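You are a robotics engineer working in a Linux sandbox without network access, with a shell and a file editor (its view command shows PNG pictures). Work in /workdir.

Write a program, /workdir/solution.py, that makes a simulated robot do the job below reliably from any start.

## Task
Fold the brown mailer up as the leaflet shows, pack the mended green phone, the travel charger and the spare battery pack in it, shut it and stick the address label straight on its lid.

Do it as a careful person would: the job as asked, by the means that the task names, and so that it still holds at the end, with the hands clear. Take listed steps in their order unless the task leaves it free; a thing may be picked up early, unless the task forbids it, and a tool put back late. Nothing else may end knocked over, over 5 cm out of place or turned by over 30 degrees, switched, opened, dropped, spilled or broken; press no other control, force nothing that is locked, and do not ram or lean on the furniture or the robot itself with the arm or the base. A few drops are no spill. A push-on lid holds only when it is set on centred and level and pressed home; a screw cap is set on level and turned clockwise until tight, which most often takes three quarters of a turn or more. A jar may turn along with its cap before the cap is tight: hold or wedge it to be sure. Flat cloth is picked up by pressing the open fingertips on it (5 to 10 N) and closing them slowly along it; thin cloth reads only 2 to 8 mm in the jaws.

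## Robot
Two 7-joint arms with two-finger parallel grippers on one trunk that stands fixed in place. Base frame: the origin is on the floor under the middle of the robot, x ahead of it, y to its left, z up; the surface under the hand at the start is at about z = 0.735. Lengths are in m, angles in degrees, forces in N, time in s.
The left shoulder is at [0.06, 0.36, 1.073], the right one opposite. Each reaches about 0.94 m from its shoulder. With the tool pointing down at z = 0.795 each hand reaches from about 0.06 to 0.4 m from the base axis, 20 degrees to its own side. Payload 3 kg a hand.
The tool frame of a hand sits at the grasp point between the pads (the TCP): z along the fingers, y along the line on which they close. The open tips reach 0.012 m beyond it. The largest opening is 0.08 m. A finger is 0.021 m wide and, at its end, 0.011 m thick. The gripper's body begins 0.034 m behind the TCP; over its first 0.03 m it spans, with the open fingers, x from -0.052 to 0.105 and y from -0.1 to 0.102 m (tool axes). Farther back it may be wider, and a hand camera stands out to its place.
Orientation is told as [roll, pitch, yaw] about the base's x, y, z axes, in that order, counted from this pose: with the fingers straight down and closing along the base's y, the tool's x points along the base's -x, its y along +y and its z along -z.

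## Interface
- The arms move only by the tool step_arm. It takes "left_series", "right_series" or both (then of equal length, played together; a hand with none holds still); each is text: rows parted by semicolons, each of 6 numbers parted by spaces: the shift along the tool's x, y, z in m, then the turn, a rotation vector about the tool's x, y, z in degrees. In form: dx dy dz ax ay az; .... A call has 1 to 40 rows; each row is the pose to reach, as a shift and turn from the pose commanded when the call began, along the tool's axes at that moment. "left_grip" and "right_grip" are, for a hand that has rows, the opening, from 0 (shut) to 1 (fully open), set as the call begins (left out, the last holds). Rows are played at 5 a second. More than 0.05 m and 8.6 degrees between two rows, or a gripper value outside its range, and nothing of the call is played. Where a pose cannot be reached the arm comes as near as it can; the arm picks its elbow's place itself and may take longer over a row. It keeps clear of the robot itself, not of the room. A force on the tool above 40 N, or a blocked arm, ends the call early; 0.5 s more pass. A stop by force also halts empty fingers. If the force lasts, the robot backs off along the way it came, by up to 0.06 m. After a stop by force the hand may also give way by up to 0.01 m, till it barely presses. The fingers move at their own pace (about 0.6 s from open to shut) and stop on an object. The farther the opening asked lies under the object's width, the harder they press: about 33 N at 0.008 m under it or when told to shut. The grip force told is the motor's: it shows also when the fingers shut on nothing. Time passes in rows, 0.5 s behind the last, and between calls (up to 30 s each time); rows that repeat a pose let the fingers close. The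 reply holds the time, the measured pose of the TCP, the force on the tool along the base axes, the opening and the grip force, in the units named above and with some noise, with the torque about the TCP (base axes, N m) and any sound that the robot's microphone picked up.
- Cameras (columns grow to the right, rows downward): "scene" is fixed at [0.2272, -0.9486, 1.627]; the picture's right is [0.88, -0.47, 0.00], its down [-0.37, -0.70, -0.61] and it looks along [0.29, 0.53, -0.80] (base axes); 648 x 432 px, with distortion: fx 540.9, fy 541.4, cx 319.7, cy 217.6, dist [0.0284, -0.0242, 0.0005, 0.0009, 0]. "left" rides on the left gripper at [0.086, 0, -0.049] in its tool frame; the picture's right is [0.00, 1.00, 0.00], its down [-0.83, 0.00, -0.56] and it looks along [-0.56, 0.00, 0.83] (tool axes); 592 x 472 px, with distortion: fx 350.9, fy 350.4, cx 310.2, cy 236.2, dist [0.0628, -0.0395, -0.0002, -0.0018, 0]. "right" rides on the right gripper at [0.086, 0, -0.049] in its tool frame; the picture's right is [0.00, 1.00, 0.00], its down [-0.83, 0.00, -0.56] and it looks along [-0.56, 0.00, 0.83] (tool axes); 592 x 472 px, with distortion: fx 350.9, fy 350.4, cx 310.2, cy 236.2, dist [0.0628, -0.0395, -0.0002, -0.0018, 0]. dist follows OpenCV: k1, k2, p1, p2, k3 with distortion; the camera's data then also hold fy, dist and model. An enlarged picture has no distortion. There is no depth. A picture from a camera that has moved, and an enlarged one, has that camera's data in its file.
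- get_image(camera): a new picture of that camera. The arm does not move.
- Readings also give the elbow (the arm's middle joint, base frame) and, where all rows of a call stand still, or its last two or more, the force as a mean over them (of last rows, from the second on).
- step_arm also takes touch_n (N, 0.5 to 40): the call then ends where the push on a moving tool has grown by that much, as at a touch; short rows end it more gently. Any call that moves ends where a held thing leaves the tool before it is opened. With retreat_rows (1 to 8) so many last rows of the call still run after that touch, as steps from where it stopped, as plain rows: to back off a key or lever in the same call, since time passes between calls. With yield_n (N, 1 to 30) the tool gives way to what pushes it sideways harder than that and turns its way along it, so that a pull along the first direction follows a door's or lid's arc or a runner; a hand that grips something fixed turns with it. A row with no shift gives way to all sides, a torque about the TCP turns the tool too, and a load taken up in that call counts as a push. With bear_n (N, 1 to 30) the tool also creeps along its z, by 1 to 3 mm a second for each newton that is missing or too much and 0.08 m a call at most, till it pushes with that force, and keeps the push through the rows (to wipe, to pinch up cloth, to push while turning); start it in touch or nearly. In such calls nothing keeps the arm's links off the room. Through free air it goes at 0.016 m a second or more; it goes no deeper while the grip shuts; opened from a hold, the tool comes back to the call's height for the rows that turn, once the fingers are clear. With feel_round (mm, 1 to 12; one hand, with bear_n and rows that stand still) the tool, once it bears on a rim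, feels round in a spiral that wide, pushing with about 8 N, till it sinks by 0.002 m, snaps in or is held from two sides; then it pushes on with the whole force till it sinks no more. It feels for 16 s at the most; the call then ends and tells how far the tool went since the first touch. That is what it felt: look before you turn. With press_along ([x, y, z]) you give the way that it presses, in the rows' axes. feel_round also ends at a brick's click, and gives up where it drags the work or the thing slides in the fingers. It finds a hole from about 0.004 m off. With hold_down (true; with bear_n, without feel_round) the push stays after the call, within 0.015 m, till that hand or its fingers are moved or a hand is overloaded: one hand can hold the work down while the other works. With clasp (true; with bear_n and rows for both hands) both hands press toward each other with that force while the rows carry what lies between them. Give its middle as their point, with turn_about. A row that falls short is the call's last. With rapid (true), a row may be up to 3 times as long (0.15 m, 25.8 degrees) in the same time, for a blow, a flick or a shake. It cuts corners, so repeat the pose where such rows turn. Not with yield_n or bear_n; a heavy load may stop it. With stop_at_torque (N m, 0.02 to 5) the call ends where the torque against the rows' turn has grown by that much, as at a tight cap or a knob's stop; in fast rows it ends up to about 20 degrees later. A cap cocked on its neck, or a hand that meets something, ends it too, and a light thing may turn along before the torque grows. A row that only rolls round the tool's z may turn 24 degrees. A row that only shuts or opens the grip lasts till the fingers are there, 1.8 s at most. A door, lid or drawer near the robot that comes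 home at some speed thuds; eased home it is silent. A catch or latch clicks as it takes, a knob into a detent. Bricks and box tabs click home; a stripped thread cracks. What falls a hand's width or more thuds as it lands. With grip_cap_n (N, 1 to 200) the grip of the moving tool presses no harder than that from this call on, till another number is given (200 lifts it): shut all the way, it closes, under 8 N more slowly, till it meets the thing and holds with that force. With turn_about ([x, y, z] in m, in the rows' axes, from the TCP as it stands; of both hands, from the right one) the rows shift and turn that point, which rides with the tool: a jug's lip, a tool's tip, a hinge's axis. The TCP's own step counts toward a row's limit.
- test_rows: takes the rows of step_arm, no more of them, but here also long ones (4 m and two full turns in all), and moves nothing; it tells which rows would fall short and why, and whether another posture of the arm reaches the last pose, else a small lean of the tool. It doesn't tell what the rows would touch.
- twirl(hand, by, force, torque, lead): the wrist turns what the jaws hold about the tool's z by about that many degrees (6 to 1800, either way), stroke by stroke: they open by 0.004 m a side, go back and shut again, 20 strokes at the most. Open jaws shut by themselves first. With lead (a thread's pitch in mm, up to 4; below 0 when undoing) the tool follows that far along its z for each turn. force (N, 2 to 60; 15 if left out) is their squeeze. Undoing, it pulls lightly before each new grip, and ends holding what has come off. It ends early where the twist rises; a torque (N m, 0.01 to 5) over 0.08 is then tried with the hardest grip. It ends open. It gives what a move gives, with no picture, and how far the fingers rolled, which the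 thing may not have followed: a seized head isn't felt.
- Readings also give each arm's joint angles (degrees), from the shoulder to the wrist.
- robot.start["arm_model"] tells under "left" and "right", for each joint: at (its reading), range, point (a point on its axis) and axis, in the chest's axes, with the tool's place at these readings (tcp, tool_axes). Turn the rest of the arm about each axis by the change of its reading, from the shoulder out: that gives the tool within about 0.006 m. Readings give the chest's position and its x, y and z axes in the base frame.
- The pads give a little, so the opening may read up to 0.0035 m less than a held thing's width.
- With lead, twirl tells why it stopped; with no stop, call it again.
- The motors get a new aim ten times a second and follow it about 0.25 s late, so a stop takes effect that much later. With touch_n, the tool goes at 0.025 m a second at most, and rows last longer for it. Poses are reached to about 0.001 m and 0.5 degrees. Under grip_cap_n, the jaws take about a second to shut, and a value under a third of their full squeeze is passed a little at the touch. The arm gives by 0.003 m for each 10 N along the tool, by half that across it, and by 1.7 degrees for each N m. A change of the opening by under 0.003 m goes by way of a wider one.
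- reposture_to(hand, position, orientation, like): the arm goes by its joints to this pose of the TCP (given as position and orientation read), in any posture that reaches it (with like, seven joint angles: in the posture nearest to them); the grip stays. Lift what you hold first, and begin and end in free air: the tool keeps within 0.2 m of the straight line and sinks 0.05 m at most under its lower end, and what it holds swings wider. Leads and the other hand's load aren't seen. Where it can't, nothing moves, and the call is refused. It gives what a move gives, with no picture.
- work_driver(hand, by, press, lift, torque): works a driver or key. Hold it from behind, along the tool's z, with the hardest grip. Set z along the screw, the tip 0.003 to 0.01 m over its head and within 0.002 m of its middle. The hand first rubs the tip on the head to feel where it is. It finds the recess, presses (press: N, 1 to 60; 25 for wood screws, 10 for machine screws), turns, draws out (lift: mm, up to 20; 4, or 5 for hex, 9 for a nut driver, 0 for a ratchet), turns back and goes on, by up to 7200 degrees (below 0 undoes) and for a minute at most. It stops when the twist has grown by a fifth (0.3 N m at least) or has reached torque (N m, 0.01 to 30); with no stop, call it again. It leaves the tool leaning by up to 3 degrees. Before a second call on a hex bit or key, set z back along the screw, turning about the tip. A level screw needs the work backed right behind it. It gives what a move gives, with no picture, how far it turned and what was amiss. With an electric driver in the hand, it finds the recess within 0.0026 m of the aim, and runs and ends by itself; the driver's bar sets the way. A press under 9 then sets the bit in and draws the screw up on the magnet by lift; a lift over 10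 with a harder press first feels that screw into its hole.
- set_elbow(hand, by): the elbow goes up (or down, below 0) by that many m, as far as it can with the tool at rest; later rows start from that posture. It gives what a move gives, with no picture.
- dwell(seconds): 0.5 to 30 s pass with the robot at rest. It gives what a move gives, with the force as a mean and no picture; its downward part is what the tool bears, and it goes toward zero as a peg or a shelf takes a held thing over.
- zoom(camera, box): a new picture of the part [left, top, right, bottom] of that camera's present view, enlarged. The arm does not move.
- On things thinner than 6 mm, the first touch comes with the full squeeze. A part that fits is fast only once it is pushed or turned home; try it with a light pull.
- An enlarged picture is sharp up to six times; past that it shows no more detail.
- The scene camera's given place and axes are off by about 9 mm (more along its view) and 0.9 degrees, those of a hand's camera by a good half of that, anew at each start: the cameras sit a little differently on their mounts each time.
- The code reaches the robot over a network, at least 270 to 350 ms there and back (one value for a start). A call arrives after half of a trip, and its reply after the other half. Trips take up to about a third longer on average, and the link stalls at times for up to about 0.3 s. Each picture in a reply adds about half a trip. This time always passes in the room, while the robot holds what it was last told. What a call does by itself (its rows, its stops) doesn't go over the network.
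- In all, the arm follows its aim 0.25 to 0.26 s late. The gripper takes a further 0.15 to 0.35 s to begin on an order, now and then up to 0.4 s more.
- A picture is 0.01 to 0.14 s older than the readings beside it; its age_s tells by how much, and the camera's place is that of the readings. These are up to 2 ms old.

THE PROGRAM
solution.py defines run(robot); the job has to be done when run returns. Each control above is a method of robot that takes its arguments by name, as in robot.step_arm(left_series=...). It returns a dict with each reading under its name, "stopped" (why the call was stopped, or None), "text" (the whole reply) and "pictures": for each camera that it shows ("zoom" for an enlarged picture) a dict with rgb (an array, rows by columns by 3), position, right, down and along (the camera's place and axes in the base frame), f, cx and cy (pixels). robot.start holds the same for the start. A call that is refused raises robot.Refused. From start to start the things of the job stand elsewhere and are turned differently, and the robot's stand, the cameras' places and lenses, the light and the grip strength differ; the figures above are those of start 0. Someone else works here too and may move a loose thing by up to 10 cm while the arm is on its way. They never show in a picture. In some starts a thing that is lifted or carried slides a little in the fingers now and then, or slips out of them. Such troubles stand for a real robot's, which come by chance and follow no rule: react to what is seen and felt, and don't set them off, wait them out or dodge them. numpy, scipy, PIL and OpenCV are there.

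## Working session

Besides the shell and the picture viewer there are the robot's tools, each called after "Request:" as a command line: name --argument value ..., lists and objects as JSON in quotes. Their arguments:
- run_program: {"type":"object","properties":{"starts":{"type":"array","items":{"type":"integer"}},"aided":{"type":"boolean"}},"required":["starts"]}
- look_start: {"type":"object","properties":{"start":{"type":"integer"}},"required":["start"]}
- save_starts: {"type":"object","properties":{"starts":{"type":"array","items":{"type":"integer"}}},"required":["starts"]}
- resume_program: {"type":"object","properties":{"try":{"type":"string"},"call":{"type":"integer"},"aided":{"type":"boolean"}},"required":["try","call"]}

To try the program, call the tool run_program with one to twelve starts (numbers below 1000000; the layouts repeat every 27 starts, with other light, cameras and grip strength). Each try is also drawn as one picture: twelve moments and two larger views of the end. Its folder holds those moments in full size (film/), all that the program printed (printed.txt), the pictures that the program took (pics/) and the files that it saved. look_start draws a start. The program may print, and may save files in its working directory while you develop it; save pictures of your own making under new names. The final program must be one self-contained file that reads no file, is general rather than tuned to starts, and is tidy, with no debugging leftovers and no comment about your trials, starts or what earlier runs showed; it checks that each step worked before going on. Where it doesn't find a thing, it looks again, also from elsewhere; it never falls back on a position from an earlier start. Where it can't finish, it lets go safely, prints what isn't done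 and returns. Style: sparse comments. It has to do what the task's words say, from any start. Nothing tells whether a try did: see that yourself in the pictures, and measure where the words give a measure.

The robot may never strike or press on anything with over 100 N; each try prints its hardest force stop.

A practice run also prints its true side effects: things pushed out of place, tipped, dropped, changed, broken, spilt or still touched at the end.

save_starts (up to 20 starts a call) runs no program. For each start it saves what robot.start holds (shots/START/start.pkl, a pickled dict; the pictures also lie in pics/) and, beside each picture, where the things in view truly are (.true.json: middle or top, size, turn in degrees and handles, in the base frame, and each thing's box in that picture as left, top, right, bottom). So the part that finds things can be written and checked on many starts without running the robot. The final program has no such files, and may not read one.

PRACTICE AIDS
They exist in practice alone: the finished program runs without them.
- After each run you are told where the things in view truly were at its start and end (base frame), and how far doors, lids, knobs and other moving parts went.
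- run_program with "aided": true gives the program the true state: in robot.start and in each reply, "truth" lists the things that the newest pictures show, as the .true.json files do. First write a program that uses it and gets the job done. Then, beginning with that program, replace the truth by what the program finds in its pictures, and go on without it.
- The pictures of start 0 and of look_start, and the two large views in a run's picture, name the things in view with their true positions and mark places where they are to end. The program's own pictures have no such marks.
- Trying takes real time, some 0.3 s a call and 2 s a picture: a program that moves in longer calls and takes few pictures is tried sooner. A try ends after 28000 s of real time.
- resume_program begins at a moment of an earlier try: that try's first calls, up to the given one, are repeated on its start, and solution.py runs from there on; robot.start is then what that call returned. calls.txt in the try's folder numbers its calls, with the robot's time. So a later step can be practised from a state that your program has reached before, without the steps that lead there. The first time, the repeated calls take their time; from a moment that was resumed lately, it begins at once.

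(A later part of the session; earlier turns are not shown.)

```bash
cd /workdir; sed -n 621,1400p final/gen.py | grep -v '^$'
```

```text
        behind, t = first_hit(C, P + n * 3.5, Rs, ts)
        depth = (t - 1) * far
        keep = ((length > 0.3) & ((front[0] == k) | ((front[1] - 1) * far > -5)) & (depth > 7) & shot.sees(P, state)
                & ~np.isin(k, skip))
        self.k = k[keep]
        self.local = np.c_[RIM[:, 1:3], side][keep]
        self.P = P[keep]
        self.n = n[keep]
        self.free = behind[keep] < 0
        self.uv = shot.project(self.P, state)
        self.step = shot.project(self.P + self.n, state) - self.uv
    def shifts(self, state, frames):
        """How many millimetres each edge point lies farther out in another state."""
        P = (frames[0][self.k] @ self.local[..., None])[..., 0] + frames[1][self.k]
        return ((self.shot.project(P, state) - self.uv) * self.step).sum(1) / (self.step ** 2).sum(1)
    def evidence(self, t):
        """How much like the card's edge the picture looks at the offsets t."""
        if not len(self.k):
            return np.zeros((0, len(t)))
        pixel = 1 / np.linalg.norm(self.step, axis=1)
        w = np.maximum(pixel, 0.6)[:, None]
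        a, b = [self.shot.sample(self.uv[:, None] + self.step[:, None] * (t + d)[..., None]) for d in (-w, w)]
        e = np.linalg.norm(a - b, axis=2) / (np.linalg.norm(a + b, axis=2) / 2 + 0.15)
        return e / (e + 0.12) + 0.25 * np.where(self.free[:, None], warmth(a) - warmth(b), 0) * np.minimum(1, e * 4)
def refine(shots, state, loose, reach=(8, 4, 2, 1), skip=()):
    """Fits the values named in loose (each with its spread) to the edges in the pictures."""
    start = dict(state)
    state = dict(state)
    keys = list(loose)
    spread = np.array([loose[k] for k in keys], float)
    for sigma in reach:
        t = np.linspace(-2.5, 2.5, 41) * sigma
        J = []
        found = []
        weight = []
        tries = [{**state, k: state.get(k, 0) + 0.05} for k in keys]
        tries = [(v, placed(v)) for v in tries]
        for shot in shots:
            E = Edges(shot, state, skip)
            e = E.evidence(t)
            best = (e * np.exp(-t ** 2 / sigma ** 2 / 8)).argmax(1)
            w = np.maximum(e - e[np.arange(len(e)), best, None] * 0.7,
                           0) * (np.abs(t - t[best, None]) < max(1.5, sigma / 3)) + 1e-09
            found.append(w @ t / w.sum(1))
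            weight.append(np.maximum(e[np.arange(len(e)), best] - 0.2, 0) ** 2)
            J.append(np.array([E.shifts(*v) / 0.05 for v in tries]).T)
        J, found, weight = np.vstack(J), np.hstack(found), np.hstack(weight)
        off = np.array([state.get(k, 0) - start.get(k, 0) for k in keys])
        d = off * 0
        for scale in (3, 2, 1, 0.6, 0.5):
            w = weight / (1 + ((found - J @ d) / scale / sigma) ** 2) ** 2 / sigma
            d = np.linalg.solve(J.T @ (J * w[:, None]) + np.diag(spread ** (-2)), J.T @ (w * found) - off / spread ** 2)
        state.update({k: state.get(k, 0) + v for k, v in zip(keys, d)})
    return state
def support(shots, state):
    """The share of the edges in sight that the pictures bear out, and their number."""
    good = []
    for shot in shots:
        good += list(Edges(shot, state).evidence(np.linspace(-1.5, 1.5, 5)).max(1) > 0.42)
    return float(np.mean(good)) if good else 0.0, len(good)
def search(shots, state, reach, turn, step, skip=()):
    """Tries the mailer's outline all over a square and a range of turns."""
    shifts = np.float32(grid((0, 0, 0), (reach, reach), step).reshape(-1, 1, 3))
    best = []
    warm = [cv2.GaussianBlur(warmth(shot.rgb), (0, 0),
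                             2 * shot.K[0, 0] / norm(shot.C - vec(state['x'], state['y'], CARD))) for shot in shots]
    for yaw in state['yaw'] + np.arange(-turn, turn + 1, 4):
        guess = {**state, 'yaw': yaw}
        score = np.zeros(len(shifts))
        for shot, image in zip(shots, warm):
            E = Edges(shot, guess, skip)
            P, n = E.P[E.free][::2], E.n[E.free][::2]
            if not len(P):
                continue
            a, b = [np.float32(shot.project(shifts + P + n * d, state)) for d in (-step * 0.8, step * 0.8)]
            score += ((cv2.remap(image, a, None, cv2.INTER_LINEAR) - cv2.remap(image, b, None, cv2.INTER_LINEAR))
                      * shot.inside(a) * shot.inside(b)).sum(1)
        dx, dy, _ = shifts[score.argmax(), 0]
        best.append((score.max(), {**guess, 'x': state['x'] + dx, 'y': state['y'] + dy}))
    return max(best, key=lambda v: v[0])[1]
def merit(shots, state, window=2):
    """How well a state suits the pictures."""
    return sum((Edges(shot, state).evidence(np.linspace(-window, window, 5)).max(1) - 0.48).sum() for shot in shots)
def scan(shots, state, name, lo, hi):
    """The angle of one hinge that suits the pictures best."""
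    lever = {'BW': 215, 'L': 150, 'LOW': 126, 'ROW': 126}.get(name, 60)
    now = state.get(name, 0)
    return max(span(lo, hi, 220 / lever),
               key=lambda a: merit(shots, {**state, name: a}, 2.5) - min(abs(a - now), 30) * 0.06)
def apart(a, b):
    return np.hypot(a['x'] - b['x'], a['y'] - b['y']) + 1.6 * abs(turn_of(a['yaw'] - b['yaw']))
def fit_mailer(shots, box, unknown):
    """The mailer's state, or None; unknown gives the range of each hinge that may have moved."""
    walls = {k: (62, 97) for k in ('FW', 'BW') if box.get(k, 0) > 50}
    skip = family(*unknown)
    fits = []
    give = {k: 4 for k in PANELS}
    if box.get('LIW', 0) > 80 and 'LIW' not in unknown:
        walls = {}
        box = box | dict(FW=84.5, BW=88 if box['L'] > 45 else 84.5)
        give.update(FW=0.15, BW=0.15)
    free = walls | unknown
    for reach, turn in ((0, 0), (1, 0), (48, 20), (152, 60)):
        state = search(shots, box, reach, turn, 8, skip) if turn else dict(box)
        if reach:
            state = refine(shots, state, POSE | {k: 4 for k in walls}, (10, 6, 4, 2), skip)
        for again in range(2):
            before = dict(state)
            for k in PANELS:
                if k in free:
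                    state[k] = scan(shots, state, k, *free[k])
            state = refine(shots, state, POSE | {k: give[k] for k in PANELS if k in state}, (5, 3, 2, 1, 1))
            if apart(state, before) < 2.5:
                break
        share, count = support(shots, state)
        if share > 0.7 and count > 35:
            fits.append((merit(shots, state), state))
        if share > (0.86 if turn else 0.93) and count > 35:
            break
    return max(fits, key=lambda f: f[0])[1] if fits else None
def coloured(kind, rgb, state):
    """Where a picture has the colour of that thing; the card's colour serves as white balance."""
    r, g, b = np.moveaxis(rgb * np.float32(vec(0.76, 0.63, 0.47) / state['card']), -1, 0)
    total = r + g + b + 0.03
    warm = (r - b) / total
    green = (g - (r + b) / 2) / total
    if kind == 'mat':
        return (warm < -0.1) & ((g - b) / total > -0.06) & ((g - b) / total < 0.05)
    if kind == 'phone':
        return (g > r * 1.06) & ((g - b) / total > 0.055)
    if kind == 'battery':
        return (warm < -0.05) & ((b - g) / total > 0.055)
    if kind == 'label':
        return (b > 0.6) & (warm < 0.09)
    return (warm > -0.085) & (warm < 0.07) & (np.abs(green) < 0.035) & (total < 1.75)
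def disc(d):
    return cv2.getStructuringElement(cv2.MORPH_ELLIPSE, (d, d))
def outlines(mask, close, thin):
    mask = cv2.morphologyEx(np.uint8(mask), cv2.MORPH_CLOSE, disc(close))
    cv2.drawContours(mask, cv2.findContours(mask, cv2.RETR_EXTERNAL, cv2.CHAIN_APPROX_SIMPLE)[0], -1, 1, -1)
    return cv2.findContours(cv2.morphologyEx(mask, cv2.MORPH_OPEN, disc(thin)), cv2.RETR_EXTERNAL,
                            cv2.CHAIN_APPROX_NONE)[0]
def thing_mask(shot, state, kind, G):
    rgb, seen = shot.top_view(G, state)
    others = np.uint8(~seen)
    if kind == 'charger':
        for other in ('phone', 'battery'):
            for c in outlines(coloured(other, rgb, state), 7, 9):
                cv2.fillConvexPoly(others, cv2.convexHull(c), 1)
    return coloured(kind, rgb, state) & (others == 0)
def spot(shot, state, kind, centre, half):
    """Where that thing lies, with its top at the centre's height: a list of (misfit, x, y, heading of its short side)."""
    G = grid(centre, half, 1)
    mask = thing_mask(shot, state, kind, G)
    found = []
    *size, high = SIZES[kind]
    C = shot.pose(state)[0]
    for c in outlines(mask, 9 if kind == 'battery' else 5, 15):
        if not 0.6 < cv2.contourArea(c) / np.prod(size) < 2:
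            continue
        pts = c[:, 0, ::-1] + G[0, 0, :2]
        turns = np.arange(0, 90, 0.5)
        first = turns[np.argmin([np.ptp(np.percentile(pts @ Rz(a)[:2, :2], [4, 96], axis=0), axis=0).prod()
                                 for a in turns])]
        fits = []
        for yaw in (first, first - 90):
            M = Rz(yaw)[:2, :2]
            lo, hi = np.percentile(pts @ M, [4, 96], axis=0) + [[-0.5], [0.5]]
            eye = C[:2] @ M
            flank = (np.clip(eye, lo, hi) - eye) * high / (C[2] - centre[2])
            extra = hi - lo - size
            seen_flank = np.clip(extra, 0, np.abs(flank))
            fits.append((np.abs(extra - seen_flank).sum() + np.prod(hi - lo) / cv2.contourArea(c) * 30 - 30,
                         *M @ ((lo + hi) / 2 + np.sign(flank) * seen_flank / 2), yaw))
        found.append(min(fits))
    return sorted(f for f in found if f[0] < 14)
def find_mat(shots, state):
    """The middle of the mat, beside which the leaflet and the label feeder stand."""
    G = grid((570, -350, MAT), (500, 440), 4)
    score = np.zeros(G.shape[:2], np.float32)
    count = score + 0.01
    for shot in shots:
        rgb, seen = shot.top_view(G, state)
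        score += seen * coloured('mat', rgb, state)
        count += seen
    share = score / count
    local = (G - vec(state['x'], state['y'], 0)) @ Rz(state['yaw'])
    ij = np.clip(local[..., :2] + 300.5, 0, 599).astype(int)
    vote = np.float32((share * 2 - 1) * (count > 0.5) * (OWNER[ij[..., 1], ij[..., 0]] < 0))
    fit = cv2.boxFilter(vote, -1, (121, 111), normalize=False, borderType=cv2.BORDER_CONSTANT)
    return G[np.unravel_index(fit.argmax(), fit.shape)][:2]
# ---- Sliding the flat blank
WEIGHT, SPREAD = 45j, 140
PUSHES = [(g * p.real + 1j * p.imag, g * n.real + 1j * n.imag) for g in (-1, 1)
          for p, n in ((25 - 111.7j, 1j), (75 - 111.7j, 1j), (15 + 266.2j, -1j), (42 + 266.2j, -1j), (219.3 + 30j, -1),
                       (219.3 - 30j, -1), (195 + 47j, -1j), (195 - 47j, 1j), (77.2 + 232j, -1), (136.8 + 78j, -1),
                       (136.8 - 78j, -1), (133.6 + 172j, -1))]
HULL = np.array([g * p.real + 1j * p.imag for g in (-1, 1)
                 for p in (30 - 112j, 105 - 112j, 137 - 95j, 178 - 70j, 220 - 46j, 222 + 0j, 220 + 46j, 178 + 90j,
                           150 + 135j, 134 + 187j, 100 + 230j, 70 + 263j, 22 + 266j)])
def pushed(point, normal, far):
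    """The shift and the turn of the flat blank, in its own frame, when a point of its edge is pushed that far."""
    lever = ((point - WEIGHT).conjugate() * normal).imag
    pole = WEIGHT + 1j * normal * SPREAD ** 2 / lever
    turn = np.exp(1j * np.sign(lever) * far / abs(point - pole))
    return pole * (1 - turn), turn
def plan_push(start, goal, blank_room, finger_room):
    """The first of the few pushes that take the blank to the goal; poses are complex (place, turn)."""
    far = np.arange(0, 221, 10.0)
    point, normal = [np.array(v)[:, None] for v in zip(*PUSHES)]
    shift, turn = pushed(point, normal, far)
    finger = shift + turn * (point - normal * 14)
    finger[:, 0] -= normal[:, 0] * 10
    place, turned, cost, first = np.array([start[0]]), np.array([start[1]]), np.zeros(1), None
    best = np.inf, None
    for depth in range(5):
        c, e = place[:, None, None], turned[:, None, None]
        C, E = c + e * shift, e * turn
        tight = np.maximum(0, -blank_room(C, E))
        tight = np.maximum.accumulate(np.maximum(0, tight - tight[..., :1]), axis=2)
        blocked = np.maximum.accumulate(finger_room(c + e * finger) < 0, axis=2) | (far == 0)
        total = (cost[:, None, None] + 1 + far / 500 + tight / 4 + blocked * 1000.0).ravel()
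        C, E = C.ravel(), E.ravel()
        miss = np.hypot(abs(C - goal[0]) / 14, np.degrees(np.angle(E / goal[1])) / 8)
        index = np.arange(len(total))
        first = index if first is None else first[index // shift.size]
        done = total + np.maximum(miss - 0.5, 0) * 1.2
        k = done.argmin()
        if done[k] < best[0]:
            best = done[k], first[k]
        if best[0] < depth + 2.2:
            break
        rank = np.argsort(total + abs(C + E * WEIGHT - goal[0] - goal[1] * WEIGHT) / 90
                          + abs(np.angle(E / goal[1])) * 1.6)[:3000]
        cells = np.c_[C.real / 18, C.imag / 18, np.angle(E) * 7][rank].round()
        keep = rank[np.sort(np.unique(cells, axis=0, return_index=True)[1])[:120]]
        place, turned, cost, first = C[keep], E[keep], total[keep], first[keep]
    if best[0] > 500:
        raise Trouble('no room to push the mailer')
    i, j = divmod(best[1], len(far))
    return *PUSHES[i], far[j]
# ---- The job
class Hands:
    """What is known of the bench, and moves in the mailer's frame."""
    def __init__(self, robot):
        self.bot = Bot(robot, self.room)
        self.box = {}
        self.centre, self.axes = vec(0, 0, CARD), np.eye(3)
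        self.mat = self.label = None
        self.items = {}
        self.doubted = 0
        self.safe_z = 150
        self.braced = self.way_out = None
        self.unsure = {}
        self.finished = set()
    def believe(self, box):
        self.box = box
        self.centre, self.axes = vec(box['x'], box['y'], CARD), Rz(box['yaw'])
    def angle(self, *panels):
        return sum(self.box.get(k, 0) for k in panels)
    def room(self, balls):
        """How far the balls of an arm stay from the leaflet, the label feeder and the mailer."""
        P, r = balls[:, :3], balls[:, 3]
        high = P[:, 2] - TABLE
        if self.mat is None:
            return (high - r).min()
        leaflet = np.maximum((self.mat[0] + 225 - P[:, 0]) * cos(25) + high * sin(25), high - 275)
        feeder = np.maximum(self.mat[1] + 255 - P[:, 1], high - 85)
        box = np.maximum(np.linalg.norm((P - self.centre)[:, :2], axis=1) - 150, high - self.safe_z + 75)
        return (np.min([leaflet, feeder, box, high - 25], axis=0) - r).min()
    def to_base(self, p, R):
        return self.centre + self.axes @ p, self.axes @ R
    def at(self, hand):
        return self.axes.T @ (self.bot.pose(hand)[0] - self.centre)
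    def aim(self, hand):
        return self.axes.T @ (self.bot.aim[hand][0] - self.centre), self.axes.T @ self.bot.aim[hand][1]
    def force(self, hand):
        return self.axes.T @ self.bot.force(hand)
    def via(self, hand, poses, **kw):
        return self.bot.via(hand, [self.to_base(p, R) for p, R in poses], **kw)
    def go(self, hand, p, R=None, **kw):
        return self.via(hand, [(p, self.aim(hand)[1] if R is None else R)], **kw)
< truncated lines 283-410 >
...f measure(self, shots, unknown):
        box = fit_mailer(shots, self.box, unknown)
        if box:
            self.believe(box)
        return bool(box)
    def inspect(self, **unknown):
        """Looks at the mailer from above, and from more sides if that doesn't do."""
        yaw = self.box['yaw']
        low = self.box.get('BW', 0) < 30
        middle = self.centre + self.axes @ (vec(0, 55, 0) if low else vec(0, 5, 40))
        shots = []
        best = yaw + (180 if 'LFE' in unknown else 0 if 'RFE' in unknown else -90)
        pull = 0.7 * (best == yaw - 90)
        sides = [180, -135, 135] if low else sorted((-45, -75, -105, -135, 180, 150, 120),
                                                    key=lambda a: abs(turn_of(a - best)) + abs(turn_of(a + 135)) * pull)
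        for k, far in enumerate((400 if low else 340, 440, 500)):
            shots = shots[-1:] + [self.look(middle, sides[k:] + sides[:k], 18, far)]
            if self.measure(shots, unknown) or (k and self.measure(shots[-1:], unknown)):
                return
        raise Trouble('the mailer is not to be seen')
    def check(self):
        self.inspect(**self.unsure)
    def confirm(self):
        """Checks that the mailer was still in its place when a hand came down on it."""
        c, yaw = self.centre, self.box['yaw']
        self.inspect()
        if norm(self.centre - c) > 9 or abs(turn_of(self.box['yaw'] - yaw)) > 5:
            raise Trouble('the mailer has moved')
    def glance(self):
        """Looks at the mailer past the left hand, and goes by that only if it has plainly moved."""
        shot = self.look(self.centre + UP * 40, [self.box['yaw'] + a for a in (0, 30, -30, 60)], 32, 340)
        box = fit_mailer([shot], self.box, {})
        if box and (np.hypot(box['x'] - self.centre[0], box['y'] - self.centre[1]) > 5
                    or abs(turn_of(box['yaw'] - self.box['yaw'])) > 2):
            self.believe(box)
    def on_bench(self, x, y):
        x, y = vec(x, y) - self.mat
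        return -235 < x < (330 if y < -200 else 220) and -700 < y < 255
    def seen(self, shot, kind, P, half=260):
        found = [f[1:] for f in spot(shot, self.box, kind, (P[0], P[1], TABLE + SIZES[kind][2]), (half, half))
                 if self.on_bench(*f[1:3])]
        return vec(*found[0]) if found else None
    def still_there(self, kind):
        """Whether the thing shows under the open fingers; a place that two looks agreed on is trusted."""
        x, y, yaw = self.items[kind]
        wide, long, high = SIZES[kind]
        rgb, seen = self.snap().top_view(vec(x, y, TABLE + high + 2)
                                         + grid((0, 0, 0), (wide / 2 + 12, long / 2 + 12), 1) @ Rz(yaw).T, self.box)
        mask = np.zeros(seen.shape, np.uint8)
        cv2.drawContours(mask, outlines(coloured(kind, rgb, self.box) | ~seen, 11, 5), -1, 1, -1)
        if mask[14:-14, 14:-14].mean() > 0.7 or abs(self.doubted - complex(x, y)) < 6:
            return True
        self.doubted = complex(x, y)
        return False
    def find(self, kind):
        """Looks closely at a thing where it was last seen, else searches the bench for it."""
        for x, y in ((0, -370), (0, -100), (-110, -470), (130, -330), (60, -500), (0, 100), (0, -300)):
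            for close in range(2):
                if self.items.get(kind) is None:
                    break
                P = np.r_[self.items[kind][:2], TABLE]
                out = np.angle(flat(P) - SHOULDER, True)
                self.items[kind] = self.seen(self.look(P, (out - 90, out - 130, out + 180, out + 120), 4,
                                                       max(250, self.safe_z + 20)), kind, P, 170)
                if self.items[kind] is not None and norm((self.items[kind] - P)[:2]) < 45:
                    return self.items[kind]
            P = np.r_[self.mat + (x, y), TABLE]
            self.items[kind] = self.seen(self.look(P, (180, -120), 12, 430), kind, P)
        raise Trouble('the %s is not to be seen' % kind)
    def find_things(self):
        P = np.r_[self.mat + (10, -370), TABLE]
        shot = self.look(P, (180, -120), 12, 430)
        self.items = {kind: self.seen(shot, kind, P) for kind in ('battery', 'charger', 'phone')}
        for kind, pose in list(self.items.items()):
            if pose is None:
                self.find(kind)
    def find_label(self):
        for x, y, far in ((-60, 325, 280), (-20, 325, 380), (-110, 300, 380), (40, 350, 380)):
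            P = np.r_[self.mat + (x, y), FEEDER_TOP]
            found = spot(self.look(P, (215, 240, 180), 20, far), self.box, 'label', P, (170, 110))
            if found:
                self.label = vec(*found[0][1:3], FEEDER_TOP), (found[0][3] + 180) % 180 - 90
                return
        raise Trouble('the label is not to be seen')
    def packed(self, kind):
        shot = self.look(self.centre + UP * 20, [self.box['yaw'] - a for a in (90, 60, 120)], 10, 300)
        mask = thing_mask(shot, self.box, kind,
                          self.centre + grid((0, 2, 38 if kind == 'phone' else 20), (82, 48), 1) @ self.axes.T)
        area = max([cv2.contourArea(c) for c in outlines(mask, 9, 11)], default=0)
        return area > 0.4 * np.prod(SIZES[kind][:2])
    def labelled(self):
        shot = self.look(self.centre + UP * 60, [self.box['yaw'] - a for a in (90, 60, 120)], 5, 260)
        for _, x, y, yaw in spot(shot, self.box, 'label', self.centre + UP * 61, (110, 110)):
            at = self.axes.T @ (vec(x, y, 0) - self.centre)
            askew = (yaw - self.box['yaw'] + 45) % 90 - 45
            if abs(at[0]) < 50 and abs(at[1]) < 15 and abs(askew) < 6:
                return True
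        return False
class Fold(Watch):
    """The strokes that fold, shut and label the mailer."""
    def pry(self, hand, hinge, out, length, R, angle, pushes):
        """Lifts a flat panel's edge by friction. H: a point of its hinge, U: outward, L: its length."""
        def point(u, z):
            return hinge + (u + FINGER) * out + (z + TIP) * UP
        for attempt in range(3):
            self.via(hand, [(point(length + 7, 25), R), (point(length + 6, 5), R), (point(length + 6, 2.5), R)], grip=0,
                     hold=3)
            self.level(hand, TIP - 0.3)
            for i in range(2):
                self.touch(hand, -out * ((self.at(hand) - point(length - 6, 0)) @ out), 2.5, 1)
                if (self.at(hand) - point(length, 0)) @ out < 3.5:
                    break
            if self.at(hand)[2] > TIP - 0.3:
                self.shift(hand, out * 2.5, hold=1)
                self.level(hand, TIP - 0.8)
            for push in pushes:
                for i in range(5):
                    d = push - self.force(hand) @ out
                    if d < 0.15 * push:
                        break
                    self.shift(hand, -out * min(d / 2.6, 3), step=1, hold=2)
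                if push < pushes[-1]:
                    self.shift(hand, UP * 3.5, step=0.7, hold=2)
            p0 = self.aim(hand)[0]
            off = out * ((self.at(hand) - point(length, 0)) @ out + 0.5)
            def arc(a):
                return p0 + length * (out * (cos(a) - 1) + UP * sin(a))
            self.via(hand, [(arc(a), R) for a in 57 / length * np.array([0.6, 1.5, 2.7, 4, 5.5])], hold=1)
            self.via(hand, [(arc(a), R) for a in span(420 / length, angle, 130 / length)], hold=2)
            held = self.force(hand) @ out > 1
            self.via(hand, [(point(0, 0) + off + out * (length * cos(a) + 1 + (angle - a) * 0.3)
                             + UP * (length * sin(a) + 1), R) for a in span(angle * 0.9, angle * 0.1, 500 / length)])
            if held or len(pushes) > 1:
                return off
        raise Trouble('panel would not lift')
    def crease(self, hand, pose, side, goal):
        """Presses a long wall over, till the fingertip's place tells that it lies at the goal angle."""
        a = goal - 6
        self.via(hand, [pose(v) for v in span(132, a, 2)], hold=2)
        for i in range(5):
            R = self.axes.T @ self.bot.pose(hand)[1]
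            tip = self.at(hand) + R[:, 2] * TIP
            edge = max((tip + R[:, j] * d for j, w in ((0, 10), (1, 10.5)) for d in (-w, w)),
                       key=lambda p: -side * p[1])
            now = 181.6 - np.degrees(np.arctan2(edge[2], 51.3 - side * edge[1]))
            if now > goal - 0.8 or norm(self.force(hand)) > 32:
                break
            a += min(goal - now, 4)
            self.via(hand, [pose(a)], step=1.5, hold=2)
    def fold_front_wall(self):
        """Pries the front wall up and creases it so far that it springs back to upright."""
        hand, holder = 'left', 'right'
        hinge = vec(55, -51.3, 0)
        out = -Y
        length = 60.4
        R = lean(0, 0)
        holding = lean(122, 28)
        self.fly(hand, hinge + out * 80 + UP * 150, R, (hinge + out * 80, R), (hinge - out * 30 + UP * 40, R))
        self.fly(holder, vec(-38, 20, 150), holding, (vec(-38, 20, 15), holding))
        self.hold(holder, (-38, 20, 0), holding)
        off = self.pry(hand, hinge, out, length, R, 42, [11]) if self.box.get('FW', 0) < 14 else out * 0
        self.let_go(holder)
        self.hold(holder, (-45, 150, 0), holding)
        def point(u, z):
            return hinge + off + (u + FINGER) * out + (z + TIP) * UP
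        def arc(a):
            if a <= 90:
                return point(length * cos(a) + 1.5 * sin(a) - np.interp(a, [15, 30, 60, 90], [1, 3, 1, 0]),
                             length * sin(a) - np.interp(a, [15, 45, 90], [9, 10, 10]))
            r = np.interp(a, [90, 120], [50, 55])
            return point(r * cos(a) + 1.5 * sin(a), r * sin(a) - 1.5 * cos(a))
        self.via(hand, [(arc(15) + out * 6, R)] + [(arc(a), R) for a in span(15, 130, 4)])
        self.crease(hand, lambda a: (arc(a), R), -1, 151)
        self.bot.sync(hand)
        self.via(hand, [(arc(a), R) for a in span(135, 80, 12)] + [(arc(80) + UP * 40, R)])
        self.let_go(holder, 100)
        self.box.update(FW=85, LFE=-10, RFE=-10)
    def fold_back_wall(self):
        """Pries the tuck flap up, so that a finger can get under the lid and raise the back wall by it."""
        hand, holder = 'right', 'left'
        out = Y
        R = lean(0, 0, 0)
        holding = lean(-58, 28)
        def wait():
            return self.fly(hand, vec(-42, 285, 150), R, (vec(-42, 285, 10), R), (vec(-15, 285, 20), lean(90, 30)))
        wait()
        self.fly(holder, vec(48, 135, 130), holding, (vec(48, 135, 20), holding), (vec(170, 0, 20), lean(-25, 28)))
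        self.hold(holder, (48, 135, 0), holding)
        self.confirm()
        wait()
        self.pry(hand, vec(-42, 212.2, 0), out, 54.8, R, 52, [11])
        self.box['TF'] = 26
        self.shift(hand, vec(0, 15, 10))
        holding = lean(-25, 28)
        self.let_go(holder, 30)
        self.go(holder, vec(170, 0, 60), holding)
        self.hold(holder, (170, 0, 0), holding, grip=60)
        self.braced = self.bot.pose(holder)[0]
        self.way_out = vec(175, 0, 80)
        self.swing_back_wall()
    def swing_back_wall(self):
        hand = 'right'
        hinge = vec(-15, 51.3, 0)
        out = Y
        def touching(a, r, t):
            R = lean(90, t)
            return hinge + (out * cos(a) + UP * sin(a)) * r + (out * sin(a)
                                                               - UP * cos(a)) * 1.5 - R @ vec(-10, 0, TIP), R
        def flap(a):
            return touching(a, np.interp(a, [5, 15, 30, 115], [204, 200, 197, 192]),
                            np.interp(a, [3, 10, 25, 45, 80, 115], [28, 32, 40, 50, 50, 35]))
        def pose(a):
            return touching(a, np.interp(a, [40, 60, 77, 90, 105, 120, 150], [150, 145, 128, 98, 56, 54, 55]),
                            np.interp(a, [40, 77, 90, 105, 150], [56, 55, 46, 32, 10]))
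        p, R = flap(4)
        p[2] = drop(R) + 4.5
        self.via(hand, [(p + out * 24 + UP * 10, R), (p + out * 22 + UP * 2, R), (p + out * 18, R), (p + out * 9, R),
                        (p, R)] + [flap(a) for a in span(5.5, 20, 1.5)])
        self.via(hand, [flap(a) for a in span(22, 70, 3)])
        self.via(hand, [flap(a) for a in span(73, 115, 3)])
        self.via(hand, [flap(a) for a in span(108, 42, 7)] + [pose(40)])
        self.via(hand, [pose(a) for a in span(44, 77, 4)] + [pose(a) for a in span(79, 105, 2)])
        self.via(hand, [pose(a) for a in span(108, 130, 3)])
        self.crease(hand, pose, 1, 151)
        self.bot.sync(hand)
        self.via(hand, [pose(a) for a in span(135, 105, 6)] + [(pose(105)[0] + out * d, lean(90, 32))
                                                               for d in (10, 20, 35, 60)])
        self.safe_z = 290
        self.box.update(BW=88, L=2, TF=26, LBE=-10, RBE=-10)
    def turn_box(self, goal, yaw):
        """Slides the mailer to another place by its front wall."""
        hand = 'right'
        bot = self.bot
        goal = np.r_[goal, CARD]
        now = self.box['yaw']
        short = turn_of(yaw - now)
        options = []
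        wall = self.box['FW']
        under = self.box.get('BW', 0) > 30
        for x, cam, turn in itertools.product((-32, 32), (0, 180),
                                              (short, short - 360 * np.sign(short))[:1 + (abs(short) > 120)]):
            R = lean(-90, 4, cam)
            p = vec(x, -51.3 - 52 * cos(wall), 52)
            steps = np.linspace(0, 1, int(max(abs(turn) / 4, norm(goal - self.centre) / 12)) + 2)
            way = [(p + vec(0, -y * under, z), lean(-90, 4 + t * under, cam))
                   for y, z, t in ((45, 66, 0), (22, 38, 10), (5, 18, 5), (0, 0, 0))]
            slide = [(self.centre + (goal - self.centre) * k + Rz(now + turn * k) @ p, Rz(now + turn * k) @ R)
                     for k in steps]
            path = ([self.to_base(way[0][0] + UP * (self.safe_z - 118), way[0][1]), self.to_base(*way[0])] + slide[::6]
                    + [(goal + Rz(yaw) @ (way[0][0] + UP * z), Rz(yaw) @ way[0][1]) for z in (0, self.safe_z - 118)])
            options.append((bot.posture(hand, path)[0][0] - abs(turn) / 60 + 3 * (x * cos(cam) > 0), way, slide, path))
        _, way, slide, path = max(options, key=lambda o: o[0])
        self.rise(hand)
        bot.fly(hand, path)
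        self.go(hand, *way[0], grip=40)
        self.creep(hand, way[1:], hold=1)
        bot.shift(hand, 0, grip=0, hold=4)
        if not 0.5 < bot.width(hand) < 14:
            raise Trouble('nothing between the fingers')
        bot.via(hand, slide[1:], hold=1, loose=True)
        self.believe({**self.box, 'x': goal[0], 'y': goal[1], 'yaw': yaw})
        bot.shift(hand, 0, grip=40, hold=3)
        self.via(hand, way[-2::-1], step=20)
    def bend_ears(self, side):
        """Bends a side's back ear and front ear in."""
        hand = 'right'
        k = 'LR'[side > 0]
        width = 60 if side < 0 else 46
        def back(e, w=width):
```

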